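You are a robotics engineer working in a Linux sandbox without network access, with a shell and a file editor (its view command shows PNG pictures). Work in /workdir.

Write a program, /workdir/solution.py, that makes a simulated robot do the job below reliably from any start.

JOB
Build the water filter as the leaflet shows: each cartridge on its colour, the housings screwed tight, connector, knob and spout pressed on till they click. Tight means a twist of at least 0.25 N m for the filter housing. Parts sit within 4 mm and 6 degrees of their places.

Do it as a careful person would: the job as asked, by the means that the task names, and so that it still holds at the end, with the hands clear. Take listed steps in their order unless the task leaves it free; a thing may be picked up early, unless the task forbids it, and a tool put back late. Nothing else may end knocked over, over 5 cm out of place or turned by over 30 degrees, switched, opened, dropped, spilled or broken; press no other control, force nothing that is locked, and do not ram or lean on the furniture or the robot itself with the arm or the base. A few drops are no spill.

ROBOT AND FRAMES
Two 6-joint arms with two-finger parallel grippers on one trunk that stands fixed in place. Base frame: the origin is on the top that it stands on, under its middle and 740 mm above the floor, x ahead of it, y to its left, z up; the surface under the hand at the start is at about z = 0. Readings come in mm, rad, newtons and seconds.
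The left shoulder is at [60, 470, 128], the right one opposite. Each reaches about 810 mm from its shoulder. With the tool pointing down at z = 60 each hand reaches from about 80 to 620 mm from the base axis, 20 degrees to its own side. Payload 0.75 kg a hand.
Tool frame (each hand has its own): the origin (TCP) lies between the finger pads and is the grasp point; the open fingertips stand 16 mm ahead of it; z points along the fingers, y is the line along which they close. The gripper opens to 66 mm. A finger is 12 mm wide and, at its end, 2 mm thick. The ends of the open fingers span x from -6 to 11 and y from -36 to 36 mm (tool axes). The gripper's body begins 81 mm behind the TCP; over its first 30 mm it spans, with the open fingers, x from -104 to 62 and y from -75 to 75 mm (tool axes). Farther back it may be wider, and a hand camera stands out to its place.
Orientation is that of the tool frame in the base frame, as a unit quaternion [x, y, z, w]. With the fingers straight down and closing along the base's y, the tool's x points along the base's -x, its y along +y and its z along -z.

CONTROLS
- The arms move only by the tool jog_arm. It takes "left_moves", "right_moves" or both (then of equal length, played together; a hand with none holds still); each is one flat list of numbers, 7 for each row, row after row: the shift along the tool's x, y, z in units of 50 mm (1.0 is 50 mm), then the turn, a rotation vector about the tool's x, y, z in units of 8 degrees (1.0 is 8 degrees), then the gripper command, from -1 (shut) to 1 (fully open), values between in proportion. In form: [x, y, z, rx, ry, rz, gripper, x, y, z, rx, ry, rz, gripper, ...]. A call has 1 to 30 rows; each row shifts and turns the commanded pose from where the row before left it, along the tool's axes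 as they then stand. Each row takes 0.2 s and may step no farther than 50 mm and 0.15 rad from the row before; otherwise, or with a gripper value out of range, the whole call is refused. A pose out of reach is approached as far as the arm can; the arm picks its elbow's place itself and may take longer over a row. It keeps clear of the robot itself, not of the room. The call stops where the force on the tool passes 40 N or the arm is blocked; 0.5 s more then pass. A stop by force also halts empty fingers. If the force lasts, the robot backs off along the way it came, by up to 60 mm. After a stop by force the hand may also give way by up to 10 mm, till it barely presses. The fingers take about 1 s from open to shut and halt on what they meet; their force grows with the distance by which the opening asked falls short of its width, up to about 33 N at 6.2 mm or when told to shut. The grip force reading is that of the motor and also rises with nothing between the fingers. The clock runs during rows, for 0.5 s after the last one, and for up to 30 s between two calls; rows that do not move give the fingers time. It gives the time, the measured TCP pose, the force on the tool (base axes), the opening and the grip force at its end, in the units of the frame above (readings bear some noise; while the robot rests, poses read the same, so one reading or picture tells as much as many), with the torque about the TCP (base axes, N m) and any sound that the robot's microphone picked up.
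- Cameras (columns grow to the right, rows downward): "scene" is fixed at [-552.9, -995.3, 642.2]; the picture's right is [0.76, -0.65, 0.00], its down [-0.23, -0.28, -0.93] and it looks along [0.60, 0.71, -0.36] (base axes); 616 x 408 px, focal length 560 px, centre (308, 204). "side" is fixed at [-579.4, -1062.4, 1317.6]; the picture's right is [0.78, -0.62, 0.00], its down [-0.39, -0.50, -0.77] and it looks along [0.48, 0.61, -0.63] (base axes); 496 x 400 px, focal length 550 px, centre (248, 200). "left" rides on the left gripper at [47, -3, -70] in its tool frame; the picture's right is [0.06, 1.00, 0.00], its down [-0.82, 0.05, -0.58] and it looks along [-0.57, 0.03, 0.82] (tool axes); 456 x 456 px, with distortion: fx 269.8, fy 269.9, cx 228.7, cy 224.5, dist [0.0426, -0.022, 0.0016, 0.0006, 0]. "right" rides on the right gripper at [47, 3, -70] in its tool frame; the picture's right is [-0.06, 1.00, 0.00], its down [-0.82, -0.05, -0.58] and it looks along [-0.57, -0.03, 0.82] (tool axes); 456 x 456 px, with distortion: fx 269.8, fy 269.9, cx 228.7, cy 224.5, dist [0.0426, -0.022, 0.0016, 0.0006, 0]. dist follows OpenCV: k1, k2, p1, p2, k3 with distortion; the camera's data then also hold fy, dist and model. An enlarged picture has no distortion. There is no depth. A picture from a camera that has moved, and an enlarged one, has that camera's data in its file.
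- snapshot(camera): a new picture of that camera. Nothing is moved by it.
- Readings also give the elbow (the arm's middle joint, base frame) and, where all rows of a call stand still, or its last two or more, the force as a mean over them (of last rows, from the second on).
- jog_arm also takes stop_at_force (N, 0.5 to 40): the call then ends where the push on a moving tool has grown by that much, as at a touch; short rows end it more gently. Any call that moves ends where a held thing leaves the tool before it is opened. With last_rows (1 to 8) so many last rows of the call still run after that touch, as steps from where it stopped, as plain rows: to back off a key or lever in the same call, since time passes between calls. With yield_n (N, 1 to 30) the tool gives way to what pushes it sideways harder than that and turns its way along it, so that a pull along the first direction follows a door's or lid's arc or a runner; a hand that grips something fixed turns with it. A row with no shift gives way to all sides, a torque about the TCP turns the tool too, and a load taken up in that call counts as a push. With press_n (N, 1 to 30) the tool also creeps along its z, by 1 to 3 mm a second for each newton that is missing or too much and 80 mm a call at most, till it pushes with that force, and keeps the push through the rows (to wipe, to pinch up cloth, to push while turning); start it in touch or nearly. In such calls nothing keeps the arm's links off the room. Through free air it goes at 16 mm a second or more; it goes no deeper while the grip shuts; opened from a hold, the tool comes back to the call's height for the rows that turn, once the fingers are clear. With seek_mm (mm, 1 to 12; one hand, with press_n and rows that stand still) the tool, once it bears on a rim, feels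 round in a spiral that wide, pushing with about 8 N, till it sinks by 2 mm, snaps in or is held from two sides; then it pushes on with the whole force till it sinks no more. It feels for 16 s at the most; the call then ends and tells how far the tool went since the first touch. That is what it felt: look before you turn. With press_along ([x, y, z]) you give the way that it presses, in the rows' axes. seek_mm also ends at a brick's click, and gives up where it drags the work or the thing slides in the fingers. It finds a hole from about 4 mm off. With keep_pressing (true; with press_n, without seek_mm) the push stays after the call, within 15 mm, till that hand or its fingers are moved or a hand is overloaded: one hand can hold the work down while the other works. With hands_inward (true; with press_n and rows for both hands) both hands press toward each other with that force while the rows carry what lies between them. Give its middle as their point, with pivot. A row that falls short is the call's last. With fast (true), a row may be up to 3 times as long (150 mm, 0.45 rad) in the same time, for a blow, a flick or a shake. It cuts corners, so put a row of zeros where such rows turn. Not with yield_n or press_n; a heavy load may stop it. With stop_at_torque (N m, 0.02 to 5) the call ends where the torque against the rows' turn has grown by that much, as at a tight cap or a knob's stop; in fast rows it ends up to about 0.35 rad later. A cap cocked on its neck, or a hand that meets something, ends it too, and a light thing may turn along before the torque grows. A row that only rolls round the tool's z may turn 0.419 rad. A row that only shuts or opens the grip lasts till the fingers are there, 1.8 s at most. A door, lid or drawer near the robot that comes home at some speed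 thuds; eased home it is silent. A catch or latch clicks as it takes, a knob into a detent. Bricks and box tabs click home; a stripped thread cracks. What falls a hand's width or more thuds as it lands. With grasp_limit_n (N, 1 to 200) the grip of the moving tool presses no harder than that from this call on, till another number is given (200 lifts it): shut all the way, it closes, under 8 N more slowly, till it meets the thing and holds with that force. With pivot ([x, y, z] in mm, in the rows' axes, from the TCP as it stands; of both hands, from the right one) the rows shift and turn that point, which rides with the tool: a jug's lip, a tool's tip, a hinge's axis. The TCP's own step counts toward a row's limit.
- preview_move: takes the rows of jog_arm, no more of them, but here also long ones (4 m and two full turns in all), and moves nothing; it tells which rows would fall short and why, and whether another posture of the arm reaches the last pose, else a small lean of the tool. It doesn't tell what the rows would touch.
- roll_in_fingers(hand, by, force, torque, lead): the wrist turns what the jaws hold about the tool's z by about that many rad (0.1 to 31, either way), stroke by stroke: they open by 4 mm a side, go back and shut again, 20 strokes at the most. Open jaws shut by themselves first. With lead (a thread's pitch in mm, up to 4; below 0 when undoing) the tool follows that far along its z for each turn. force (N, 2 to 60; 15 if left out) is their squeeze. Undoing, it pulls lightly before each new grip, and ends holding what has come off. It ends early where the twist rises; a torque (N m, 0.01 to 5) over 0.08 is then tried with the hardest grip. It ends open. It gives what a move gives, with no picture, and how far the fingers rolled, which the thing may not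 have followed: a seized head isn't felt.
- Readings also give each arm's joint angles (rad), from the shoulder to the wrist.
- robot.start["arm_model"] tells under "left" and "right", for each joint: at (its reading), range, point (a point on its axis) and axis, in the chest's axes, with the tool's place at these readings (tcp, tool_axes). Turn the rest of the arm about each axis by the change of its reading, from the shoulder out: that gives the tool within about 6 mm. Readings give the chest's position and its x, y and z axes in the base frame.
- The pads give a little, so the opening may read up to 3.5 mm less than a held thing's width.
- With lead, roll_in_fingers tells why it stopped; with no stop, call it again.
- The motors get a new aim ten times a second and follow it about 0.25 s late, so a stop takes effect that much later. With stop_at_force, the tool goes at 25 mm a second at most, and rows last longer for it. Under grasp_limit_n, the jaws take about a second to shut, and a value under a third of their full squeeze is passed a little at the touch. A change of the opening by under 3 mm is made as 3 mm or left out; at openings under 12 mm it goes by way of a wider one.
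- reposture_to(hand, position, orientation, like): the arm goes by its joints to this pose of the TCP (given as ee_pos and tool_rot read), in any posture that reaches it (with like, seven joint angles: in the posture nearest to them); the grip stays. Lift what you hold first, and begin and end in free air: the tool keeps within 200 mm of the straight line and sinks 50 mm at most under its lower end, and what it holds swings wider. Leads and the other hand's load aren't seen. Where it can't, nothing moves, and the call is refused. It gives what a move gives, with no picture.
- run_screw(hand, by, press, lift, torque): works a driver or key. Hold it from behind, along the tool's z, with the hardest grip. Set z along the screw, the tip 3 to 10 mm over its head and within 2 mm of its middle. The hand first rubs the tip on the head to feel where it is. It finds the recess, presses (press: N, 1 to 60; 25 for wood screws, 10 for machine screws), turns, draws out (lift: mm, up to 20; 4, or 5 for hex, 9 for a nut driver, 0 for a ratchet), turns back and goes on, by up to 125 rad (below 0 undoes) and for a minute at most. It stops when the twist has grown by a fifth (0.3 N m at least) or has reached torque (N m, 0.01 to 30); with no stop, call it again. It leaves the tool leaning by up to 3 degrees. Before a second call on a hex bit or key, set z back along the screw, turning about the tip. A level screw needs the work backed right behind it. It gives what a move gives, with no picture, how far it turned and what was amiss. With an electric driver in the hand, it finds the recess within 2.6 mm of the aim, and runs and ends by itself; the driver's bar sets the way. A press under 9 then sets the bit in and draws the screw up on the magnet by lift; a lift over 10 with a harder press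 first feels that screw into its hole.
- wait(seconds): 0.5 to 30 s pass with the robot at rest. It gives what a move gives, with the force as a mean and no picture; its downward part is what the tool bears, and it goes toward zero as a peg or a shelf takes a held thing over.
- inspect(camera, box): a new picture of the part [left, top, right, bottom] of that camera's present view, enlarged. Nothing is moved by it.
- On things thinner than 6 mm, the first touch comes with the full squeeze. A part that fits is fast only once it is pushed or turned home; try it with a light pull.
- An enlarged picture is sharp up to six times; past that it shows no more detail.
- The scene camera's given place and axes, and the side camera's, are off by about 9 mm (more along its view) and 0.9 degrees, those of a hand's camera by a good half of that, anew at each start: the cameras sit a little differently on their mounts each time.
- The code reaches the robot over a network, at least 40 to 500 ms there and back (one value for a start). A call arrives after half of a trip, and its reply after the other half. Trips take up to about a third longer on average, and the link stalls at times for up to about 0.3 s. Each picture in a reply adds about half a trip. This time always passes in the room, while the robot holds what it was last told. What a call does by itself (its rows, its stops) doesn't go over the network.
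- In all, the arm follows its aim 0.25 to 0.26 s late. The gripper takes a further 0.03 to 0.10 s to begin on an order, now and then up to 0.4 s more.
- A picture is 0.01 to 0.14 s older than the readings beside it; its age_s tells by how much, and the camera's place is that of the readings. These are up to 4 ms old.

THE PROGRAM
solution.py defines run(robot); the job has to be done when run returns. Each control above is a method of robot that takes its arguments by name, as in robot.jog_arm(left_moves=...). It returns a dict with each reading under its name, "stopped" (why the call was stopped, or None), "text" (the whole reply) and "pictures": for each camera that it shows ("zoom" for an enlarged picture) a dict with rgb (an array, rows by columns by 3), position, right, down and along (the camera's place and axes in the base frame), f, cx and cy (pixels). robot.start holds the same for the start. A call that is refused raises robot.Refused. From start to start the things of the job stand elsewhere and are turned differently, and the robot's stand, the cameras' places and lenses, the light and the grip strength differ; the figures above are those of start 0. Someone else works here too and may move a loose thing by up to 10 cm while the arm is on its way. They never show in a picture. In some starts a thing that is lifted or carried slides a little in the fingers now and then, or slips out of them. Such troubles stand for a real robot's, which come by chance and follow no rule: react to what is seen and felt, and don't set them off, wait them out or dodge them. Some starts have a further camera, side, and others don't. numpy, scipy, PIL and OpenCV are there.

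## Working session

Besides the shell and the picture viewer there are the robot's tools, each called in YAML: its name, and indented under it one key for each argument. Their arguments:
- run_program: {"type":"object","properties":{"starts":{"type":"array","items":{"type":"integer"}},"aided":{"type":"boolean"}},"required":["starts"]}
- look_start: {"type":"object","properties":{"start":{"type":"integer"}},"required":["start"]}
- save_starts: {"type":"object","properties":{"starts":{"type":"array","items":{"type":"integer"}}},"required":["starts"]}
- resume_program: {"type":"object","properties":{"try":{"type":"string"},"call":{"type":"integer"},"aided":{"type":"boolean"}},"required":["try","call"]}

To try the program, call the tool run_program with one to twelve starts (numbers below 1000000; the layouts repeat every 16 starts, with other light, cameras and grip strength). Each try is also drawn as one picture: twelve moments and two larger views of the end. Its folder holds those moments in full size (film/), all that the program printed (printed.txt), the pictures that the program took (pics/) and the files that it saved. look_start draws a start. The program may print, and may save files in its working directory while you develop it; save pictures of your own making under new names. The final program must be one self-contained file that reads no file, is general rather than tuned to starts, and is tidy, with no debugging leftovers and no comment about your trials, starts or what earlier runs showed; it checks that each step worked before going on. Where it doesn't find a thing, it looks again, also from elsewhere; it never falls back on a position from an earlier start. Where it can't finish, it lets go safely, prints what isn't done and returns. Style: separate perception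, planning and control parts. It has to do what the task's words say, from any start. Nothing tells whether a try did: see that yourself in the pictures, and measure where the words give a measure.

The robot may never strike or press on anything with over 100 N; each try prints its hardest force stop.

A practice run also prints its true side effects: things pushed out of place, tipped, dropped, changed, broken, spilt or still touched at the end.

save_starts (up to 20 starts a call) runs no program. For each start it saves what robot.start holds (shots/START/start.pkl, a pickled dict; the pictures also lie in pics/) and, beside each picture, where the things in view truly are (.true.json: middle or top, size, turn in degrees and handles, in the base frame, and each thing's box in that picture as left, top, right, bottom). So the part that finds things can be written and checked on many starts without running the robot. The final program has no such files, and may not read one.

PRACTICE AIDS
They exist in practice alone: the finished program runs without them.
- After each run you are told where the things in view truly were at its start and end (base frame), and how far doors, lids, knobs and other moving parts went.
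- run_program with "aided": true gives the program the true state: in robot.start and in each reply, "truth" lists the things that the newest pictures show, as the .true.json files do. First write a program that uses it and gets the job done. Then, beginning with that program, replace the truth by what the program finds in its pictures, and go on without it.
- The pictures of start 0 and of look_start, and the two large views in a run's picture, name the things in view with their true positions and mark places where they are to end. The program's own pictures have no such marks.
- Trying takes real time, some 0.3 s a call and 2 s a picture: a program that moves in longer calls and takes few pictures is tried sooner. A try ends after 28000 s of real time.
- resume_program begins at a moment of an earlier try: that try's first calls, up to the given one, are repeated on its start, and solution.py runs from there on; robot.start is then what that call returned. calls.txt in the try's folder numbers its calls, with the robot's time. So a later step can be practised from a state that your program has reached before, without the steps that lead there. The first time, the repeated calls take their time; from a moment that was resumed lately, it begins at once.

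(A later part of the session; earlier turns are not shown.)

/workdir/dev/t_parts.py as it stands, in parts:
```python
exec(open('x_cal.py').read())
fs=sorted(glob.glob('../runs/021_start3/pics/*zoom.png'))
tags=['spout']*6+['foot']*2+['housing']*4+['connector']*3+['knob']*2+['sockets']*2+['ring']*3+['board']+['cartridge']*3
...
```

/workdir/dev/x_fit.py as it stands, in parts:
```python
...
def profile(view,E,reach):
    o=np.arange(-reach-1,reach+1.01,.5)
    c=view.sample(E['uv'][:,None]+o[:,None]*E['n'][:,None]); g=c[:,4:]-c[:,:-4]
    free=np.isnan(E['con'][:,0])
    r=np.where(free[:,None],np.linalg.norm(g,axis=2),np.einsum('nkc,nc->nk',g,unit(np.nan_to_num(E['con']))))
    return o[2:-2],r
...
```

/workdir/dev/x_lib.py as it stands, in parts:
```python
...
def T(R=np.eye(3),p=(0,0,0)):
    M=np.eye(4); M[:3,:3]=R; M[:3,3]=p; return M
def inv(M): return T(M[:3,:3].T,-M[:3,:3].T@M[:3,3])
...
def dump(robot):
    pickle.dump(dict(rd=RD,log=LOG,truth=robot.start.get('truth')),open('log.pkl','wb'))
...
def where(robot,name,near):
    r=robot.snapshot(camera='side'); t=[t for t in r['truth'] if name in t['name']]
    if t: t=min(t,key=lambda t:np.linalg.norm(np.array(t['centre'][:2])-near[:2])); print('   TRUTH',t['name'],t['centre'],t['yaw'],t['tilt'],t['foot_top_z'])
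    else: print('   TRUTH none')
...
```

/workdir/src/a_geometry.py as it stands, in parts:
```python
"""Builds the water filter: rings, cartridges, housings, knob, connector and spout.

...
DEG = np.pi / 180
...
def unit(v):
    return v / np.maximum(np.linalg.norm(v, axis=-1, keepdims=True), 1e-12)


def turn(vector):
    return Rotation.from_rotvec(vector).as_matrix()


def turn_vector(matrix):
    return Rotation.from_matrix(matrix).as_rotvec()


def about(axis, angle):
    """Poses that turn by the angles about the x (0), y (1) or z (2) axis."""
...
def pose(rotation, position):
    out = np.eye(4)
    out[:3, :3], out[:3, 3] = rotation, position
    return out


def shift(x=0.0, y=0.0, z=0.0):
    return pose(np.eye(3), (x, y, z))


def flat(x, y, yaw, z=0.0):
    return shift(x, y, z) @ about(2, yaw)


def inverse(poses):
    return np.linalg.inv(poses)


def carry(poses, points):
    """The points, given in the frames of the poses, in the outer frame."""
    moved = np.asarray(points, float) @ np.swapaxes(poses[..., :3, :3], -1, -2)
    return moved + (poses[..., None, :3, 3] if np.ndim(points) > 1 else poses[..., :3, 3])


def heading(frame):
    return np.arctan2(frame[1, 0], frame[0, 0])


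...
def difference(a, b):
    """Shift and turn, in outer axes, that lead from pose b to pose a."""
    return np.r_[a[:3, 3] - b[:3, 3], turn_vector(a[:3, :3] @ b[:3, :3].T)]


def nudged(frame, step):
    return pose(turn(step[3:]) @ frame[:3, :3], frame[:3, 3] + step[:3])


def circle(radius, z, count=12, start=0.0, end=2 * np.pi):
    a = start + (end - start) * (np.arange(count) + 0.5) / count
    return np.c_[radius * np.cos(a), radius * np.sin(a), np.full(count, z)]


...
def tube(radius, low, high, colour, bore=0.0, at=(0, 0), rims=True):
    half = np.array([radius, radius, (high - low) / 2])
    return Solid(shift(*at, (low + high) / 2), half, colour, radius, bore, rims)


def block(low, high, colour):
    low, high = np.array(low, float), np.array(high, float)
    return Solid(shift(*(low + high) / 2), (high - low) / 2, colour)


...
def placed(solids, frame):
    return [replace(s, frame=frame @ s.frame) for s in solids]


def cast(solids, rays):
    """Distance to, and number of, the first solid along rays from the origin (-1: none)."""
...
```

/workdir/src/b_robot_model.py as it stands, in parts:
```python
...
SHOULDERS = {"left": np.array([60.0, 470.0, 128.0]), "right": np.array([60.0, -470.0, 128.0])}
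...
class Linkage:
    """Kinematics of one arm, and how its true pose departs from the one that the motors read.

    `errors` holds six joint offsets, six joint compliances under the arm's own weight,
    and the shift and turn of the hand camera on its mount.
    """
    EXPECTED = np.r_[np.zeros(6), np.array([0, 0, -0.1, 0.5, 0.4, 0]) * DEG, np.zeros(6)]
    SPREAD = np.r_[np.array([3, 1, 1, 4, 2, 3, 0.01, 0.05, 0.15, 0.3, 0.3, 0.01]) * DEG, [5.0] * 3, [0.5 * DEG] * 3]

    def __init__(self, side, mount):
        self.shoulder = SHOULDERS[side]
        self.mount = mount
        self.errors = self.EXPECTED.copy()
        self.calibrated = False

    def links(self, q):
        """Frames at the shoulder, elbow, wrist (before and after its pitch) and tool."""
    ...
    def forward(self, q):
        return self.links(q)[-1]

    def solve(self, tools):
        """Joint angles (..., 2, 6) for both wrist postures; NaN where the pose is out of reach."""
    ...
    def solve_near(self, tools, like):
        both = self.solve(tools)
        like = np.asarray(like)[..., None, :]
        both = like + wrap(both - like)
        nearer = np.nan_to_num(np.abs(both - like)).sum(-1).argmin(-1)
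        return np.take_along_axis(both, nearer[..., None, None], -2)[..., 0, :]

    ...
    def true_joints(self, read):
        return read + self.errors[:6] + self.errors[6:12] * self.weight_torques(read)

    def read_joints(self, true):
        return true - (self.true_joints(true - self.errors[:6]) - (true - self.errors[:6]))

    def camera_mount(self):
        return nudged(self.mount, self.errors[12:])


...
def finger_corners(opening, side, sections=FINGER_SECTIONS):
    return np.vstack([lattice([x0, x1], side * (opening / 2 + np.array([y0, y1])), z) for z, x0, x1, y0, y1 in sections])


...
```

```bash
cd /workdir/dev; cat > t_kin2.py <<'E'
exec(open('../src/a_geometry.py').read()); exec(open('../src/b_robot_model.py').read())
import pickle
np.set_printoptions(precision=2,suppress=True,linewidth=200)
for run in('007_start3','007_start19','007_start6'):
  L=pickle.load(open(f'../runs/{run}/log.pkl','rb'))['log']
  for side in('left','right'):
    K=Linkage(side,np.eye(4)); X=[];Y=[]
    for l in L:
        if l['side']!=side: continue
        p=l['pic']; C=pose(np.c_[p['right'],p['down'],p['along']],p['position']); X.append(inverse(l['pose'])@C); Y.append(inverse(K.forward(l['q']))@C)
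    for Z in X,Y:
        d=np.array([np.r_[x[:3,3],turn_vector(x[:3,:3])/DEG] for x in Z]); print(run,side,d.mean(0),d.std(0))
E
python3 t_kin2.py
```

```text
007_start3 left [ 47.22  -2.65 -70.43 -28.08 -26.44  83.63] [0.33 0.36 0.18 0.05 0.06 0.04]
007_start3 left [ 47.23  -2.72 -70.4  -28.14 -26.49  83.58] [0.4  0.45 0.27 0.06 0.06 0.04]
007_start3 right [ 47.37   2.9  -69.58 -26.87 -28.53  90.19] [0.2  0.21 0.12 0.07 0.05 0.05]
007_start3 right [ 47.33   2.97 -69.54 -26.91 -28.58  90.23] [0.23 0.22 0.4  0.06 0.08 0.04]
007_start19 left [ 47.39  -2.78 -70.45 -28.03 -26.46  83.67] [0.49 0.41 0.2  0.07 0.06 0.04]
007_start19 left [ 47.37  -2.89 -70.48 -28.09 -26.49  83.6 ] [0.48 0.37 0.25 0.05 0.05 0.05]
007_start19 right [ 47.34   2.81 -69.5  -26.89 -28.55  90.26] [0.18 0.13 0.17 0.06 0.05 0.05]
007_start19 right [ 47.34   2.84 -69.37 -26.91 -28.59  90.31] [0.23 0.29 0.35 0.05 0.06 0.04]
007_start6 left [ 47.32  -2.88 -70.39 -28.05 -26.49  83.72] [0.46 0.37 0.19 0.11 0.11 0.06]
007_start6 left [ 47.3   -2.93 -70.31 -28.1  -26.52  83.68] [0.52 0.39 0.24 0.11 0.12 0.07]
007_start6 right [ 47.33   2.82 -69.53 -26.79 -28.63  90.26] [0.15 0.19 0.16 0.07 0.12 0.07]
007_start6 right [ 47.34   2.94 -69.51 -26.82 -28.67  90.31] [0.27 0.25 0.31 0.07 0.11 0.07]
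```

```bash
cd /workdir/src; cat > d_fitting.py <<'E'

# ======================================================================
# Perception: fitting shapes to the edges in pictures
# ======================================================================


def picture_pose(picture):
    u, _, vt = np.linalg.svd(np.c_[picture["right"], picture["down"], picture["along"]])
    return pose(u @ vt, picture["position"])


class View:
    """A picture of a hand camera, with the readings at which it was taken."""

    def __init__(self, picture, linkage, joints, opening):
        self.linkage, self.joints, self.opening = linkage, joints, opening
        self.focal = np.array([picture["f"], picture.get("fy", picture["f"])])
        self.centre = np.array([picture["cx"], picture["cy"]]) - 0.5
        self.lens = np.array(picture.get("dist", np.zeros(5)))
        self.rgb = np.asarray(picture["rgb"], np.uint8)
        self.size = np.array(self.rgb.shape[1::-1])
        self.image = cv2.GaussianBlur(self.rgb.astype(np.float32), (0, 0), 0.7)
        self.locate()

    def locate(self):
        """Place the camera, and mask the fingers, by the arm's present calibration."""
        self.tool = self.linkage.forward(self.linkage.true_joints(self.joints))
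        self.pose = self.tool @ self.linkage.camera_mount()
        self.from_world = inverse(self.pose)
        fingers = np.zeros(self.rgb.shape[:2], np.uint8)
        for side, k in itertools.product((1, -1), range(len(FINGER_SECTIONS) - 1)):
            corners = carry(self.tool, finger_corners(self.opening, side, FINGER_SECTIONS[k:k + 2]))
            cv2.fillConvexPoly(fingers, cv2.convexHull(self.project(corners).round().astype(np.int32)), 1)
        rim = self.focal[0] * (0.012 if self.linkage.calibrated else 0.09)
        self.clear = cv2.distanceTransform(1 - fingers, cv2.DIST_L2, 3) > rim

    def pixels(self, points):
        """Pixels of points given in the camera's frame."""
        x = points[..., :2] / np.maximum(points[..., 2:], 1.0)
        k1, k2, p1, p2, _ = self.lens
        near = np.clip(x, -1, 1)
        r2, xy = (near ** 2).sum(-1, keepdims=True), near[..., :1] * near[..., 1:]
        x = x * (1 + k1 * r2 + k2 * r2 ** 2) + 2 * xy * [p1, p2] + (r2 + 2 * near ** 2) * [p2, p1]
        return np.clip(x * self.focal + self.centre, -2e4, 2e4)

    def project(self, points):
        return self.pixels(carry(self.from_world, points))

    def shows(self, pixels, border=2):
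        inside = ((pixels >= border) & (pixels <= self.size - 1 - border)).all(-1)
        at = np.clip(pixels.round().astype(int), 0, self.size - 1)
        return inside & self.clear[at[..., 1], at[..., 0]]

    def sample(self, pixels, image=None):
        image = self.image if image is None else image
        at = pixels.astype(np.float32)
        return cv2.remap(image, at[..., 0], at[..., 1], cv2.INTER_LINEAR, borderMode=cv2.BORDER_REPLICATE)


def outline(solid, step):
    """Points and tangents along the edges of a solid that is given in the camera's frame."""
    eye, half = -solid.frame[:3, 3] @ solid.frame[:3, :3], solid.half
    points, tangents = [np.zeros((0, 3))], [np.zeros((0, 3))]

    def add_line(a, b):
        n = max(1, int(np.linalg.norm(b - a) / step))
        points.append(a + (b - a) * (np.arange(n)[:, None] + 0.5) / n)
        tangents.append(np.tile(unit(b - a), (n, 1)))

    if not solid.is_round:
        for axis, i, j in itertools.product(range(3), (1, -1), (1, -1)):
            add_line(half * np.roll([-1, i, j], axis), half * np.roll([1, i, j], axis))
    else:
        for radius, z in itertools.product((solid.radius, solid.bore), (-half[2], half[2])):
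            if radius and solid.rims:
                points.append(circle(radius, z, max(8, int(2 * np.pi * radius / step))))
                tangents.append(points[-1][:, [1, 0, 2]] * [-1, 1, 0] / radius)
        away = np.hypot(eye[0], eye[1])
        for side in (1, -1) if away > solid.radius else ():
            a = np.arctan2(eye[1], eye[0]) + side * np.arccos(solid.radius / away)
            foot = solid.radius * np.array([np.cos(a), np.sin(a), 0])
            add_line(foot - half[2] * UP, foot + half[2] * UP)
    return carry(solid.frame, np.vstack(points)), np.vstack(tangents) @ solid.frame[:3, :3].T


@dataclass
class Edges:
    """Edge points that a view should show, with the change of colour across them."""
    points: np.ndarray
    pixels: np.ndarray
    normals: np.ndarray
    contrast: np.ndarray
    owner: np.ndarray


def in_front_of(others, rays):
    """Those of the solids (camera frame) that any of the rays may meet."""
    if not others:
        return []
    centres = np.array([s.frame[:3, 3] for s in others])
    sizes = np.array([np.linalg.norm(s.half) for s in others])
    along = np.maximum(centres @ rays.T, 0).max(1)
    return [s for s, met in zip(others, (centres ** 2).sum(1) - along ** 2 < (sizes + 3) ** 2) if met]


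def expected_edges(view, solids, others, most=260):
    """The visible edges of the solids (base frame) among the others; None if there are too few."""
    solids, others = placed(solids, view.from_world), placed(others, view.from_world)
    span = 2 * max(np.linalg.norm(s.half) for s in solids)
    spacing = [max(min(5 * np.linalg.norm(s.frame[:3, 3]) / view.focal[0], span / 16), span / 120) for s in solids]
    outlines = [outline(s, step) for s, step in zip(solids, spacing)]
    points, tangents = map(np.vstack, zip(*outlines))
    owner = np.repeat(np.arange(len(solids)), [len(p) for p, _ in outlines])
    keep = np.flatnonzero((points[:, 2] > 20) & view.shows(view.pixels(points), 3))
    if len(keep) < 12:
        return None
    keep = keep[::1 + len(keep) // (4 * most)]
    points, tangents, owner = points[keep], tangents[keep], owner[keep]
    depth = np.linalg.norm(points, axis=1)
    across = unit(np.cross(points, tangents)) * depth[:, None] / 1500
    scene = solids + in_front_of(others, unit(points))
    hit, which = cast(scene, unit(np.vstack([points + across, points - across])))
    hit, which = hit.reshape(2, -1), which.reshape(2, -1)
    colours = np.array([s.colour for s in scene] + [TABLE], float)
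    contrast = colours[which[0]] - colours[which[1]]
    alike = np.linalg.norm(contrast, axis=1) < 30
    stands_out = np.abs(np.minimum(hit[0], 1e4) - np.minimum(hit[1], 1e4)) > 8
    keep = (hit.min(0) > depth - 0.5 - 4 * ~np.array([s.rims for s in solids])[owner]) & (hit.min(0) < depth + 8)
    keep &= (which == owner).any(0) & (which[0] != which[1]) & (stands_out | ~alike)
    if keep.sum() < 10:
        return None
    contrast[alike] = np.nan
    points, tangents, across = points[keep], tangents[keep], across[keep]
    pixels = view.pixels(points)
    normals = unit(view.pixels(points + 0.1 * tangents) - pixels)[:, ::-1] * [-1, 1]
    normals *= np.sign(((view.pixels(points + across) - pixels) * normals).sum(1))[:, None]
    return Edges(points, pixels, normals, unit(contrast[keep]), owner[keep])


def match_edges(view, edges, reach):
    """For each expected edge point: how many pixels off the picture has it, and how clearly."""
    offsets = np.linspace(-1, 1, 33) * (reach + 1)
    lines = edges.pixels[:, None] + offsets[:, None] * edges.normals[:, None]
    ahead, behind = (view.sample(lines + side * edges.normals[:, None]) for side in (1, -1))
    change = ahead - behind
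    unsigned = np.isnan(edges.contrast[:, :1])
    strength = np.where(unsigned, np.linalg.norm(change, axis=2),
                        np.einsum("nkc,nc->nk", change, np.nan_to_num(edges.contrast)))
    peak = view.shows(lines)
    peak[:, 1:-1] &= (strength[:, 1:-1] >= strength[:, :-2]) & (strength[:, 1:-1] > strength[:, 2:])
    merit = np.where(peak, np.sqrt(np.maximum(strength, 0)) * np.exp(-0.5 * (offsets / reach) ** 2), 0)[:, 1:-1]
    i, j = np.arange(len(merit)), merit.argmax(1) + 1
    a, b, c = strength[i, j - 1], strength[i, j], strength[i, j + 1]
    fraction = 0.5 * np.clip((a - c) / np.minimum(a - 2 * b + c, -1e-6), -1, 1)
    brightness = (ahead[i, j] + behind[i, j]).mean(1) / 2 + 30
    clarity = np.clip((b / brightness - 0.04) / 0.14, 0, 1) * (merit.max(1) > 0)
    return offsets[j] + fraction * (offsets[1] - offsets[0]), clarity


def edge_slopes(view, edges, centre):
    """Pixels that the edges move for a shift of the shape and a turn about the centre (base axes)."""
    moved = view.pixels(edges.points[:, None] + 0.01 * view.from_world[:3, :3].T) - edges.pixels[:, None]
    slopes = np.einsum("nkc,nc->nk", moved, edges.normals) / 0.01
    return np.c_[slopes, np.cross(carry(view.pose, edges.points) - centre, slopes)]


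@dataclass
class Fit:
    pose: np.ndarray
    score: float = 0.0
    count: int = 0
    information: np.ndarray = field(default_factory=lambda: np.zeros((6, 6)))


def slack(shift_mm, turn_deg, axes=np.eye(3)):
    """Information matrix of a guess that may be off by so much along and about the axes."""
    spread = np.r_[np.broadcast_to(shift_mm, 3), np.broadcast_to(turn_deg, 3) * DEG]
    both = np.kron(np.eye(2), axes)
    return both @ np.diag(spread ** -2.0) @ both.T


def fit_shape(views, solids, guess, prior, others=(), reaches=(7, 4, 2, 1.5)):
    """Move the shape from the guess till its edges lie on those of the views.

    The reaches, in pixels of an unenlarged picture, say how far to search in each round.
    """
    result = Fit(guess)
    for reach in reaches:
        found = []
        for view in views:
            edges = expected_edges(view, placed(solids, result.pose), others)
            if edges is not None:
                scale = max(1.0, view.focal[0] / 350)
                off, clarity = match_edges(view, edges, reach * scale)
                found.append(np.c_[edge_slopes(view, edges, result.pose[:3, 3]) / scale, off / scale, clarity])
        if not found:
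            return Fit(guess)
        found = np.vstack(found)
        slopes, off, clarity = found[:, :6], found[:, 6], found[:, 7]
        pull, step = prior @ difference(guess, result.pose), np.zeros(6)
        for width in reach / np.array([1, 1.5, 2, 3]):
            weights = clarity / (1 + ((off - slopes @ step) / width) ** 2) ** 2
            weights *= min(1.0, 150 * len(views) / len(off)) / max(1.0, width) ** 2
            information = (slopes.T * weights) @ slopes
            step = np.linalg.solve(information + prior, (slopes.T * weights) @ off + pull)
        score = np.mean(clarity * (np.abs(off - slopes @ step) < 1))
        result = Fit(nudged(result.pose, step), score, len(off), information)
    return result
E
cat > c_part_models.py <<'E'

# ======================================================================
# Models: the things on the table
# ======================================================================

WHITE, TABLE, BLACK = (200, 200, 200), (105, 105, 105), (25, 25, 25)
GREEN, YELLOW, BLUE = (45, 125, 55), (190, 145, 15), (25, 70, 170)
RED, WOOD, CHROME = (170, 55, 35), (150, 110, 60), (np.nan,) * 3
E
cat > ../dev/common.py <<'E'
import pickle,json,glob,time,os,sys
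for f in sorted(glob.glob('/workdir/src/*.py')): exec(compile(open(f).read(),f,'exec'))
np.set_printoptions(precision=2,suppress=True,linewidth=200)
def grid(ims,n,name='/tmp/m.png'):
    ims=list(ims); ims+=[0*ims[0]]*(-len(ims)%n)
    cv2.imwrite(name,np.vstack([np.hstack(ims[i:i+n]) for i in range(0,len(ims),n)])[...,::-1])
def draw(view,solids,M,others=(),scale=1,im=None,mask=False):
    if im is None:
        im=view.rgb.copy()
        if mask: im[~view.clear]=im[~view.clear]//2+np.uint8([0,0,90])
        im=cv2.resize(im,None,fx=scale,fy=scale,interpolation=cv2.INTER_CUBIC)
    E=expected_edges(view,placed(solids,M),list(others))
    if E is not None:
        s=max(1,view.focal[0]/350); off,w=match_edges(view,E,1.5*s)
        for u,r,c in zip(E.pixels,off/s,w):
            cv2.circle(im,tuple(np.int32(((u+.5)*scale-.5)*16)),12,(0,255,0) if abs(r)<1 and c>.3 else (255,0,255),-1,cv2.LINE_AA,4)
    return im
def loadpic(f):
    p=json.load(open(f[:-4]+'.json')); p['rgb']=cv2.imread(f)[...,::-1].copy(); return p
MOUNT={'left':pose(turn(np.array([-28.05,-26.47,83.67])*DEG),[47.3,-2.8,-70.4]),'right':pose(turn(np.array([-26.86,-28.56,90.25])*DEG),[47.3,2.85,-69.55])}
E
cat > ../dev/t_geo3.py <<'E'
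exec(open('common.py').read())
def base(G):
    g=type('G',(),G); S=[]
    for z,r in((g.slab-g.rr,g.rr),(g.rb,g.rb)):
        x,y=g.ex-r,g.ey-r; c=[(-x,-y,z),(x,-y,z),(x,y,z),(-x,y,z)]
        S+=[rod(r,c[i],c[i-1],WHITE) for i in range(4)]
    S+=[block([-g.ex+1.5,-g.ey+1.5,2],[g.ex-1.5,g.ey-1.5,g.slab-2],WHITE),block([-g.ex+4,-g.ey+4,2],[g.ex-4,g.ey-4,g.slab],WHITE)]
    for i,c in enumerate((YELLOW,BLACK,BLUE)):
        at=(g.x0+i*g.dx,0); dk=tuple(np.array(c)*.3+40)
        S+=[tube(g.cr,g.slab,g.cz,WHITE,g.ch,at),tube(g.ch+.1,g.slab,g.cz-.02,dk,g.ch-.01,at,False),tube(g.ch,g.slab,g.slab+.5,dk,0,at,False),tube(g.pr,g.slab,g.pz,c,0,at)]
    S+=[tube(g.gr,g.slab,g.gz,GREEN,0,(g.gx,0)),tube(g.gh,g.slab,g.gz+.01,BLACK,0,(g.gx,0)),tube(g.sr,g.slab,g.sz,CHROME,0,(g.sx,g.sy)),tube(g.sh,g.slab,g.sz+.01,CHROME,0,(g.sx,g.sy)),tube(g.kr,g.slab,g.kz,BLACK,0,(g.kx,g.ky)),tube(g.mr,g.kz,g.mz,CHROME,0,(g.kx,g.ky))]
    return S
G=dict(slab=33,ex=190,ey=50,rr=6,rb=5.6,x0=-105,dx=85,cr=23,ch=19.6,cz=49,pr=6,pz=55,gx=-167,gr=11,gh=5.3,gz=48,sx=166.3,sy=20,sr=10,sh=5.5,sz=51,kx=135,ky=-24,kr=10,kz=38,mr=3.5,mz=52)
CAL=pickle.load(open('cal.pkl','rb'))
def linkage(run,side):
    K=Linkage(side,MOUNT[side]); x=CAL[run,side]; K.errors[:6]=x[:6]; K.errors[6:12]=x[15:21]
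    K.errors[12:]=difference(pose(turn(x[9:12]),x[6:9])@K.mount,K.mount); K.calibrated=True; return K
def views(run):
    Ks={s:linkage(run,s) for s in SHOULDERS}
    return Ks,[View(l['pic'],Ks[l['side']],Ks[l['side']].solve_near(l['pose'],l['q']),66) for l in pickle.load(open(f'../runs/{run}/log.pkl','rb'))['log']]
if __name__=='__main__':
    Ks,V=views('007_start19'); S=base(G); B=flat(295,50,-np.pi/2); ims=[]
    for v in V[::6]:
        t=time.time(); f=fit_shape([v],S,B,slack(5,2)); print(round(time.time()-t,2),round(f.score,2),f.count,difference(f.pose,B)/[1,1,1,DEG,DEG,DEG]); ims.append(draw(v,S,f.pose,mask=True))
    grid(ims,4)
E
cd ../dev; python3 t_geo3.py
```

```text
0.04 0.93 128 [-0.05  0.18 -0.37  0.04 -0.13  0.14]
0.04 0.93 158 [ 0.1   0.27 -0.92  0.03 -0.06  0.22]
0.03 0.95 95 [ 0.02 -0.2  -0.84 -0.16 -0.05  0.11]
0.04 0.93 144 [ 0.34  0.09 -0.52  0.03 -0.22  0.18]
0.03 0.95 129 [ 0.65 -3.09 -0.38  0.14  0.1   0.54]
0.03 0.93 116 [ 0.56 -2.77 -0.42  0.23  0.24  0.6 ]
0.04 0.75 172 [ 0.83 -3.46 -0.31  0.04 -0.16  0.73]
0.03 0.86 123 [ 0.73 -3.03 -0.28  0.1   0.44  0.65]
```

View /tmp/m.png

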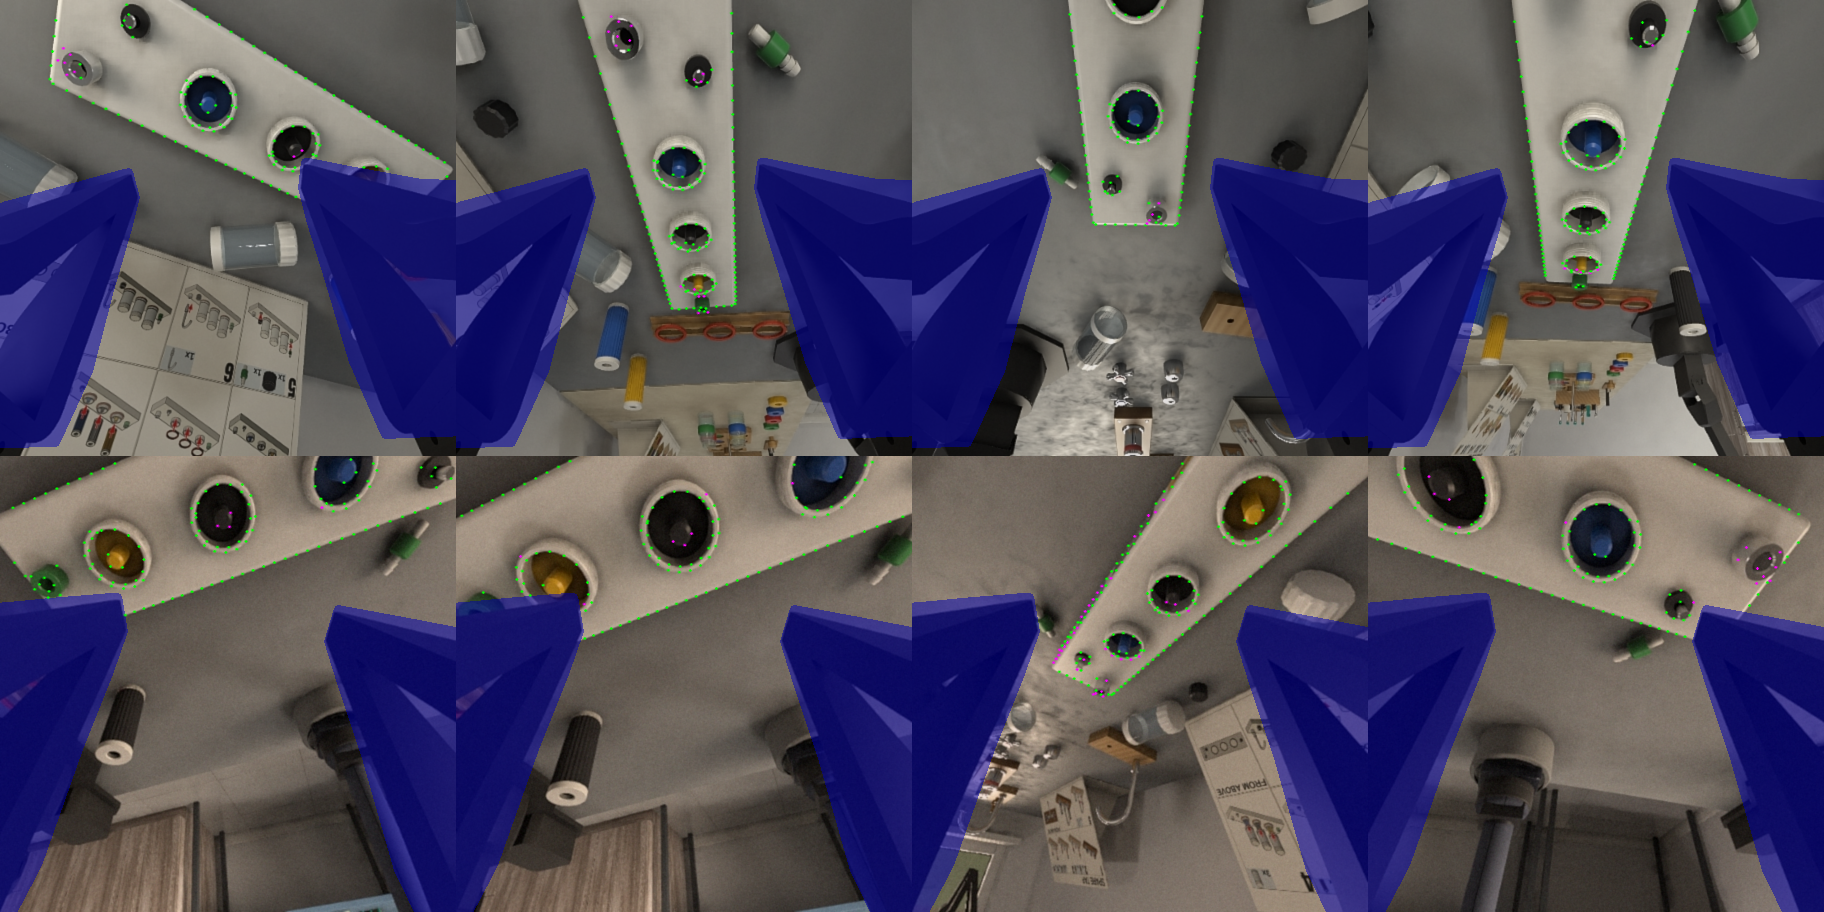

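```bash
cd /workdir/dev; cat > t_cal4.py <<'E'
__name__='x'; exec(open('t_geo3.py').read())
BT={'007_start3':flat(295,50,-90*DEG),'007_start19':flat(295,50,-90*DEG),'007_start6':flat(312,49,-94*DEG)}
if not os.path.exists('/tmp/obs.pkl'):
    OBS={}
    for run in BT:
        Ks,V=views(run); S=base(G)
        for v in V:
            f=fit_shape([v],S,BT[run],slack(20,10)); 
            OBS.setdefault((run,'left' if v.linkage is Ks['left'] else 'right'),[]).append((v.joints,v.from_world@f.pose,np.kron(np.eye(2),v.from_world[:3,:3])@f.information@np.kron(np.eye(2),v.pose[:3,:3]),f.score))
    pickle.dump(OBS,open('/tmp/obs.pkl','wb'))
OBS=pickle.load(open('/tmp/obs.pkl','rb'))
def ex(x): return pose(turn(x[3:]),x[:3])
for (run,side),O in OBS.items():
    q=np.array([o[0] for o in O]); M=np.array([o[1] for o in O]); W=np.array([np.linalg.cholesky(np.linalg.inv(np.linalg.inv(o[2])+np.diag([.15**2]*3+[.0007**2]*3))).T for o in O])
    K=Linkage(side,MOUNT[side])
    for mode in range(4):
        def res(x,full=False):
            K.errors=K.EXPECTED+x[:18]*K.SPREAD; t=K.true_joints(q); e=x[21:]
            C=shift(*K.shoulder)@ex(e[:6]*(mode&1)*[2,2,2,.005,.005,0])@about(2,t[:,0])@about(1,t[:,1]+ELBOW_BEND)@shift(z=UPPER_ARM)@ex(e[6:12]*(mode>1)*[0,1,1,.005,0,.005])@about(1,t[:,2]-ELBOW_BEND)@shift(z=FOREARM)@ex(e[12:18]*(mode>1)*[0,0,1,.005,0,0])@about(2,t[:,3])@about(1,t[:,4])@about(2,t[:,5])@shift(z=HAND_LENGTH)@K.camera_mount()
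            P=inverse(C)@BT[run]@flat(x[18]*.3,x[19]*.3,x[20]*.005)
            d=np.c_[P[:,:3,3]-M[:,:3,3],turn_vector(P[:,:3,:3]@M[:,:3,:3].transpose(0,2,1))]
            if full: return d
            return np.r_[np.einsum('nij,nj->ni',W,d).ravel(),x]
        o=least_squares(res,np.zeros(39)); x=o.x; res(x)
        print(run[4:],side,mode,'cost %.0f'%o.cost,'dq',np.round(K.errors[:6]/DEG,1),'k',np.round(K.errors[6:12]/DEG,2),'cam',K.errors[12:15].round(1),'B',x[18:21].round(1),x[21:26].round(1) if mode&1 else '',x[[28,29,30,32,35,36]].round(1) if mode>1 else '')
E
python3 t_cal4.py
```

```text
start3 right 0 cost 31 dq [ 0.2 -0.6  1.   0.2 -1.1 -3. ] k [ 0.    0.04 -0.14  0.42  0.37  0.  ] cam [ 0.4  3.8 -0.5] B [-0.6  0.3  0.5]  
start3 right 1 cost 30 dq [ 0.1 -0.3  0.8  0.2 -1.1 -3. ] k [-0.    0.03 -0.1   0.36  0.4   0.  ] cam [ 0.4  3.9 -0.6] B [-0.   0.1  0.4] [-0.4 -0.3  0.3  0.5  0.1] 
start3 right 2 cost 30 dq [ 0.2 -0.4  0.8  0.2 -1.1 -2.9] k [-0.    0.02 -0.11  0.4   0.33  0.  ] cam [ 0.4  3.9 -0.8] B [-0.3  0.2  0.5]  [-0.2  0.   0.   0.  -0.5 -0. ]
start3 right 3 cost 29 dq [ 0.2 -0.2  0.6  0.2 -1.1 -3. ] k [-0.    0.02 -0.08  0.39  0.39  0.  ] cam [ 0.4  3.9 -0.5] B [-0.1  0.1  0.3] [-0.4 -0.3  0.3  0.5  0.2] [-0.1  0.4  0.1 -0.2 -0.2  0. ]
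start3 left 0 cost 87 dq [ 2.7 -0.9  1.5 -6.6  0.6 -0.2] k [-0.    0.04 -0.26  0.74  0.36  0.  ] cam [ 1.4  0.4 -1.8] B [4.8 2.2 2.9]  
start3 left 1 cost 43 dq [ 2.4  0.1  0.4 -6.6  0.6 -0. ] k [-0.   -0.02 -0.14  0.21  0.36  0.  ] cam [ 1.3  0.7 -2.9] B [0.4 0.  1.2] [-0.2  2.5 -0.3 -0.6 -0.5] 
start3 left 2 cost 46 dq [ 2.3 -0.7  1.  -6.5  0.4 -0.1] k [ 0.    0.02 -0.16  0.4   0.26 -0.  ] cam [ 1.4  0.5 -3.3] B [1.7 0.5 3.2]  [ 1.2 -1.6 -1.   0.7 -1.5 -0.7]
start3 left 3 cost 33 dq [ 2.1 -0.3  0.6 -6.5  0.5 -0. ] k [-0.    0.01 -0.12  0.2   0.26  0.  ] cam [ 1.3  0.6 -2.9] B [ 0.3 -0.1  1.7] [ 0.4  2.3 -0.5 -0.4 -0.4] [ 0.8 -0.4 -0.9  0.5 -0.1 -0.8]
start19 right 0 cost 27 dq [ 0.1 -0.5  1.   0.3 -1.  -2.8] k [-0.    0.03 -0.16  0.51  0.36  0.  ] cam [ 3.6  4.1 -9.7] B [-0.6  0.3  0.3]  
start19 right 1 cost 26 dq [ 0.1 -0.2  0.7  0.2 -1.  -2.8] k [ 0.    0.02 -0.13  0.43  0.37  0.  ] cam [ 3.6  4.1 -9.9] B [-0.   0.   0.2] [-0.3 -0.3  0.2  0.4  0.2] 
start19 right 2 cost 26 dq [ 0.1 -0.3  0.8  0.3 -1.  -2.8] k [ 0.    0.02 -0.14  0.49  0.32  0.  ] cam [ 3.6  4.1 -9.9] B [-0.3  0.2  0.3]  [ 0.2  0.1 -0.1  0.1 -0.5 -0.1]
start19 right 3 cost 25 dq [ 0.1 -0.1  0.6  0.2 -0.9 -2.8] k [-0.    0.01 -0.11  0.44  0.36  0.  ] cam [ 3.6  4.1 -9.6] B [-0.1  0.1  0.2] [-0.4 -0.4  0.2  0.4  0.2] [ 0.3  0.5 -0.  -0.1 -0.2 -0.1]
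start19 left 0 cost 80 dq [ 2.7 -1.1  1.2 -6.6  0.6  0. ] k [-0.    0.06 -0.19  0.75  0.62  0.  ] cam [-8.7 -0.1  8. ] B [4.6 2.2 2.8]  
start19 left 1 cost 41 dq [ 2.4 -0.1  0.2 -6.6  0.6  0.2] k [-0.    0.01 -0.09  0.25  0.61  0.  ] cam [-8.8  0.2  6.9] B [0.4 0.  1.2] [-0.1  2.4 -0.1 -0.7 -0.2] 
start19 left 2 cost 50 dq [ 2.4 -0.7  0.7 -6.5  0.5  0.1] k [ 0.    0.02 -0.11  0.46  0.5  -0.  ] cam [-8.6  0.   6.3] B [1.7 0.6 2.7]  [ 0.8 -1.3 -0.6  0.6 -1.9 -0.5]
start19 left 3 cost 36 dq [ 2.1 -0.2  0.2 -6.4  0.6  0.3] k [ 0.    0.01 -0.06  0.27  0.5   0.  ] cam [-8.7  0.1  6.6] B [ 0.3 -0.   1.4] [ 0.2  2.1 -0.4 -0.6  0.3] [ 0.1 -0.2 -0.6  0.8 -0.4 -0.6]
start6 right 0 cost 45 dq [-0.2  0.2  0.6  0.   0.2 -3.5] k [-0.    0.01 -0.08  0.06  0.32  0.  ] cam [-4.3  0.8  6.3] B [ 2.1 -0.9 -0. ]  
start6 right 1 cost 31 dq [-0.2 -0.1  1.   0.1  0.1 -3.5] k [-0.    0.03 -0.12  0.28  0.29  0.  ] cam [-4.2  0.7  7.1] B [ 0.1 -0.1 -0.2] [ 0.4  0.7 -0.1 -0.  -1.1] 
start6 right 2 cost 34 dq [-0.1  0.1  0.4  0.   0.2 -3.6] k [-0.    0.01 -0.02  0.2   0.33  0.  ] cam [-4.2  0.7  7.3] B [ 0.6 -0.2 -0.1]  [ 0.9  0.8  0.1 -0.8  0.2 -0.1]
start6 right 3 cost 29 dq [-0.2  0.   0.8  0.1  0.1 -3.5] k [-0.    0.02 -0.08  0.3   0.33  0.  ] cam [-4.1  0.7  7.2] B [ 0.1 -0.  -0.1] [ 0.3  0.6  0.1 -0.1 -0.8] [ 0.7  0.2 -0.1 -0.3 -0.2 -0.2]
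start6 left 0 cost 33 dq [-1.2 -0.   0.   2.4 -0.9  1.6] k [-0.    0.02 -0.01  0.56  0.56  0.  ] cam [ 6.9 -2.4 -1.8] B [ 0.8  0.7 -1. ]  
start6 left 1 cost 27 dq [-1.1  0.3 -0.1  2.3 -0.9  1.7] k [-0.   -0.01 -0.02  0.43  0.53  0.  ] cam [ 6.9 -2.5 -2.2] B [ 0.   0.1 -0.7] [-0.8  0.3 -0.   0.2 -0.8] 
start6 left 2 cost 26 dq [-1.5 -0.   0.   2.5 -1.   1.7] k [-0.    0.02 -0.01  0.5   0.48  0.  ] cam [ 6.8 -2.4 -2.3] B [ 0.1  0.2 -0.6]  [ 0.  -0.4 -0.8  0.9 -0.4 -0.4]
start6 left 3 cost 24 dq [-1.3  0.1  0.   2.5 -1.   1.7] k [-0.    0.01 -0.02  0.46  0.5   0.  ] cam [ 6.9 -2.4 -2.1] B [ 0.   0.1 -0.4] [-0.5  0.1  0.   0.2 -0.4] [ 0.1 -0.3 -0.6  0.6 -0.2 -0.3]
```

```bash
cd /workdir/src; python3 - <<'E'
s=open('b_robot_model.py').read()
s=s.replace('''    `errors` holds six joint offsets, six joint compliances under the arm's own weight,
    and the shift and turn of the hand camera on its mount.
    """
    EXPECTED = np.r_[np.zeros(6), np.array([0, 0, -0.1, 0.5, 0.4, 0]) * DEG, np.zeros(6)]
    SPREAD = np.r_[np.array([3, 1, 1, 4, 2, 3, 0.01, 0.05, 0.15, 0.3, 0.3, 0.01]) * DEG, [5.0] * 3, [0.5 * DEG] * 3]
''','''    `errors` holds six joint offsets, six joint compliances under the arm's own weight, the
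    shift and turn of the hand camera on its mount, and those of the whole arm on the table.
    """
    EXPECTED = np.r_[np.zeros(6), np.array([0, 0, -0.05, 0.35, 0.4, 0]) * DEG, np.zeros(12)]
    SPREAD = np.r_[np.array([3, 0.7, 0.7, 4, 2, 3, 0.01, 0.04, 0.1, 0.2, 0.2, 0.01]) * DEG,
                   [5.0] * 3, [0.5 * DEG] * 3, 2.5, 2.5, 1.5, 0.25 * DEG, 0.25 * DEG, 0.01 * DEG]
''')
s=s.replace('''    def camera_mount(self):
        return nudged(self.mount, self.errors[12:])
''','''    def footing(self):
        return nudged(shift(*self.shoulder), self.errors[18:]) @ shift(*-self.shoulder)

    def true_tool(self, read):
        """Where the tool truly is when the motors read these joint angles."""
        return self.footing() @ self.forward(self.true_joints(read))

    def readings_for(self, tools, like=None):
        """The joint angles to be read when the tool truly has these poses."""
        tools = inverse(self.footing()) @ tools
        return self.read_joints(self.solve(tools) if like is None else self.solve_near(tools, like))

    def camera_mount(self):
        return nudged(self.mount, self.errors[12:18])
''')
open('b_robot_model.py','w').write(s)
s=open('d_fitting.py').read()
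s=s.replace("self.linkage.forward(self.linkage.true_joints(self.joints))","self.linkage.true_tool(self.joints)")
open('d_fitting.py','w').write(s)
E
cat > e_calibration.py <<'E'


# ======================================================================
# Perception: calibrating the arms on the filter base
# ======================================================================


class Calibration:
    """Finds the errors of both arms, and the base's place, from how the base appears to the hands."""

    def __init__(self, linkages):
        self.linkages = list(linkages)
        self.sightings = {linkage: [] for linkage in self.linkages}
        self.base = None

    def add(self, view, fit):
        into_camera = np.kron(np.eye(2), view.from_world[:3, :3])
        covariance = np.linalg.inv(into_camera @ fit.information @ into_camera.T + slack(50, 20))
        covariance += np.linalg.inv(slack(0.2, 0.06))
        weights = np.linalg.cholesky(np.linalg.inv(covariance)).T
        self.sightings[view.linkage].append((view.joints, view.from_world @ fit.pose, weights))
        self.base = fit.pose if self.base is None else self.base

    def misfits(self, linkage, base):
        joints, seen, weights = map(np.array, zip(*self.sightings[linkage]))
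        predicted = inverse(linkage.true_tool(joints) @ linkage.camera_mount()) @ base
        turns = turn_vector(predicted[:, :3, :3] @ seen[:, :3, :3].transpose(0, 2, 1))
        return np.einsum("nij,nj->ni", weights, np.c_[predicted[:, :3, 3] - seen[:, :3, 3], turns])

    def solve(self):
        arms = [linkage for linkage in self.linkages if self.sightings[linkage]]

        def residuals(x):
            self.base = flat(x[0], x[1], x[2] * DEG)
            out = [x[3:]]
            for linkage, errors in zip(arms, x[3:].reshape(len(arms), -1)):
                linkage.errors = linkage.EXPECTED + errors * linkage.SPREAD
                misfit = self.misfits(linkage, self.base)
                out.append((misfit / (1 + (misfit ** 2).sum(1, keepdims=True) / 20) ** 0.4).ravel())
            return np.concatenate(out)

        start = [self.base[:2, 3], [heading(self.base) / DEG]] + [(k.errors - k.EXPECTED) / k.SPREAD for k in arms]
        solution = least_squares(residuals, np.concatenate(start), ftol=1e-3, max_nfev=12)
        residuals(solution.x)
        return solution
E
cd ../dev; cat > t_geo4.py <<'E'
__name__='x'; exec(open('t_geo3.py').read())
def dshape(S,S2,E,M):
    P=np.zeros_like(E.points)
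    for k in np.unique(E.owner):
        i=E.owner==k; a,b=S[k],S2[k]; l=carry(inverse(M@a.frame),E.points[i])
        if not a.is_round: l=l*b.half/a.half
        else:
            rho=np.hypot(l[:,0],l[:,1]); sc=np.where(np.abs(rho-a.radius)<=np.abs(rho-a.bore),b.radius/a.radius,b.bore/max(a.bore,1e-9))
            l=l*np.c_[sc,sc,np.full(len(l),b.half[2]/a.half[2])]
        P[i]=carry(M@b.frame,l)
    return P
def bundle(model,G,views,M,prior,fixed=(),rounds=(2,1.5,1.5,1,1),others=()):
    G=dict(G); keys=[k for k in G if k not in fixed]; Ms=[M]*len(views) if np.ndim(M)==2 else list(M); M0=list(Ms)
    for reach in rounds:
        S=model(G); S2=[model({**G,k:G[k]+.01}) for k in keys]; n=len(keys); A=np.eye(n)*1.; b=np.zeros(n); sc=[]
        for i,v in enumerate(views):
            f=fit_shape([v],S,Ms[i],prior,others,(reach*2,reach)); Ms[i]=f.pose; sc.append(f.score)
            E=expected_edges(v,placed(S,f.pose),list(others)); s=max(1,v.focal[0]/350)
            if E is None: continue
            off,w=match_edges(v,E,reach*s); J=edge_slopes(v,E,f.pose[:3,3])
            Jg=np.stack([((v.pixels(dshape(S,s2,E,v.from_world@f.pose))-E.pixels)*E.normals).sum(1)/.01 for s2 in S2],1)
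            W=w/(1+(off/(reach*s/2))**2)**2/s; Hi=np.linalg.inv((J.T*W)@J+prior); X=(J.T*W)@Jg; g=(J.T*W)@off+prior@difference(M0[i],f.pose)
            A+=(Jg.T*W)@Jg-X.T@Hi@X; b+=(Jg.T*W)@off-X.T@Hi@g
        for k,x in zip(keys,np.linalg.solve(A,b)): G[k]+=x
    print(np.round(sc,2) if len(sc)<9 else np.mean(sc),{k:round(float(v),1) for k,v in G.items()})
    return G,Ms
def calibrated(run,B):
    Ks,V=views_(run); C=Calibration(Ks.values()); S=base(G)
    for v in V: C.add(v,fit_shape([v],S,B,slack(20,10)))
    t=time.time(); o=C.solve(); print(run,o.cost,o.x[:3],time.time()-t)
    for v in V: v.locate()
    return Ks,V,C
def views_(run):
    Ks={}
    for side in SHOULDERS:
        K=Linkage(side,MOUNT[side]); x=CAL[run,side]; K.errors[:6]=x[:6]; K.errors[6:12]=x[15:21]
        K.errors[12:18]=difference(pose(turn(x[9:12]),x[6:9])@K.mount,K.mount); K.calibrated=True; Ks[side]=K
    return Ks,[View(l['pic'],Ks[l['side']],Ks[l['side']].solve_near(l['pose'],l['q']),66) for l in pickle.load(open(f'../runs/{run}/log.pkl','rb'))['log']]
if len(sys.argv)>1:
    Ks,V,C=calibrated('007_start3',flat(295,50,-np.pi/2)); pickle.dump({s:k.errors for s,k in Ks.items()},open('cal3.pkl','wb'))
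    _,V2,C2=calibrated('007_start6',flat(312,49,-94*DEG))
    G,Ms=bundle(base,G,V+V2,[C.base]*len(V)+[C2.base]*len(V2),slack(.5,.2),fixed=('ex',))
    print(np.mean([M[2,3] for M in Ms]))
else:
    Ks={s:Linkage(s,MOUNT[s]) for s in SHOULDERS}
    for s,e in pickle.load(open('cal3.pkl','rb')).items(): Ks[s].errors=e; Ks[s].calibrated=True
    def view3(side,p,w=66):
        K=Ks[side]; return View(p,K,K.solve(picture_pose(p)@inverse(K.mount))[0],w)
    fs=sorted(glob.glob('../runs/021_start3/pics/*zoom.png'))
    tags=['spout']*6+['foot']*2+['housing']*4+['connector']*3+['knob']*2+['sockets']*2+['ring']*3+['board']+['cartridge']*3
    VS={}
    for i,(f,t) in enumerate(zip(fs,tags)): VS.setdefault(t,[]).append(view3('right' if i<19 else 'left',loadpic(f)))
E
python3 t_geo4.py cal; cat > t_geo5.py <<'E'
exec(open('t_geo4.py').read())
def lie(x,y,yaw,r,L): return flat(x,y,yaw*DEG,r)@about(1,np.pi/2)@shift(z=-L/2)
ims=[]
def go(model,G,vs,M,fixed=(),others=(),pr=slack(1,.5),show=(0,-1)):
    f=fit_shape(vs,model(G),M,slack(4,3),others); print('  start fit',round(f.score,2),difference(f.pose,M)/[1,1,1,DEG,DEG,DEG])
    G,Ms=bundle(lambda G:model(G),G,vs,f.pose,pr,fixed,others=others)
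    ims.extend(draw(vs[i],model(G),Ms[i],others) for i in show); return Ms
def P(G): return type('G',(),G)
go(lambda G:(lambda g:[tube(g.r,0,g.h,WHITE,g.b),tube(g.cr,g.c0,g.L,WHITE)])(P(G)),dict(r=28,h=12,b=26,cr=27.7,c0=82,L=102),VS['housing'],lie(233,-371,-117,28,102))
go(lambda G:(lambda g:[tube(g.pr,0,g.g0,WHITE),tube(g.gr,g.g0,g.g1,GREEN),tube(g.br,g.g1,g.L,WHITE)])(P(G)),dict(pr=5,g0=14,g1=32,gr=9.5,br=4.7,L=50),VS['connector'],lie(209,-84,137,9.5,50))
go(lambda G:(lambda g:[tube(g.r,0,g.L,BLACK)])(P(G)),dict(r=13.7,L=21),VS['knob'],flat(457,-64,0))
board=[block([-35,-125,0],[35,125,5],WOOD)]+[block([x-2,-125,5],[x+2,125,14],WOOD) for x in(-12,12)]
go(lambda G:(lambda g:[tube(g.r,0,g.L,RED,g.b)])(P(G)),dict(r=29.5,b=24.5,L=5),VS['ring'],flat(364,345,0,14),others=placed(board,flat(274,350,-93*DEG)))
go(lambda G:(lambda g:[tube(g.r,0,g.a,WHITE),tube(g.br,g.a,g.b,YELLOW),tube(g.r,g.b,g.L,WHITE,g.h),tube(g.h,g.b,g.b+.5,BLACK,rims=False)])(P(G)),dict(r=18,a=5,b=90,L=95,br=17,h=6.5),VS['cartridge'],flat(458,473,0))
go(lambda G:(lambda g:[block([-g.x,-g.y,0],[g.x,g.y,g.z],WOOD),tube(g.r,g.z-1,g.z+.01,BLACK,at=(g.hx,g.hy))])(P(G)),dict(x=35,y=75,z=25,r=6,hx=0,hy=-35),VS['spout'],flat(483,-333,-101*DEG))
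grid(ims,4)
E
python3 t_geo5.py
```

```text
007_start3 51.442790893518165 [294.74  47.76 -89.74] 0.5314662456512451
007_start6 43.844732064479246 [313.28  47.43 -94.26] 0.30760836601257324
0.9170105040679853 {'slab': 33.0, 'ex': 190.0, 'ey': 49.9, 'rr': 5.7, 'rb': 6.1, 'x0': -104.9, 'dx': 85.0, 'cr': 23.0, 'ch': 19.6, 'cz': 49.1, 'pr': 6.0, 'pz': 54.6, 'gx': -167.0, 'gr': 11.1, 'gh': 5.3, 'gz': 47.7, 'sx': 166.3, 'sy': 19.8, 'sr': 10.1, 'sh': 5.8, 'sz': 51.6, 'kx': 134.7, 'ky': -23.9, 'kr': 9.9, 'kz': 38.5, 'mr': 4.2, 'mz': 51.0}
0.0101373076249866
  start fit 0.77 [ 2.3  -1.31 -1.99 -0.36  0.19  0.27]
[0.93 0.92 0.9  0.83] {'r': 28.7, 'h': 12.2, 'b': 27.0, 'cr': 27.5, 'c0': 82.1, 'L': 101.7}
  start fit 0.68 [ 0.85 -2.04 -1.46 -0.43 -0.47  1.4 ]
[0.74 0.82 0.73] {'pr': 4.5, 'g0': 13.9, 'g1': 31.9, 'gr': 9.5, 'br': 4.0, 'L': 50.1}
  start fit 0.93 [ 0.78 -0.64 -3.54 -0.65  0.51  0.  ]
[0.98 1.  ] {'r': 14.3, 'L': 18.5}
  start fit 0.8 [-0.41  0.27 -1.32  0.36  0.86 -0.  ]
[0.74 0.84 0.84] {'r': 29.5, 'b': 24.2, 'L': 4.3}
  start fit 1.0 [-0.47 -0.06 -1.9   0.19 -0.25 -0.  ]
[1. 1. 1.] {'r': 18.1, 'a': 6.2, 'b': 90.0, 'L': 95.4, 'br': 17.6, 'h': 6.8}
  start fit 0.83 [ 2.27 -0.31 -2.4  -0.02 -0.05  0.81]
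[0.8  0.79 0.89 0.85 0.91 0.82] {'x': 35.1, 'y': 75.2, 'z': 24.7, 'r': 5.4, 'hx': -0.3, 'hy': -35.7}
```

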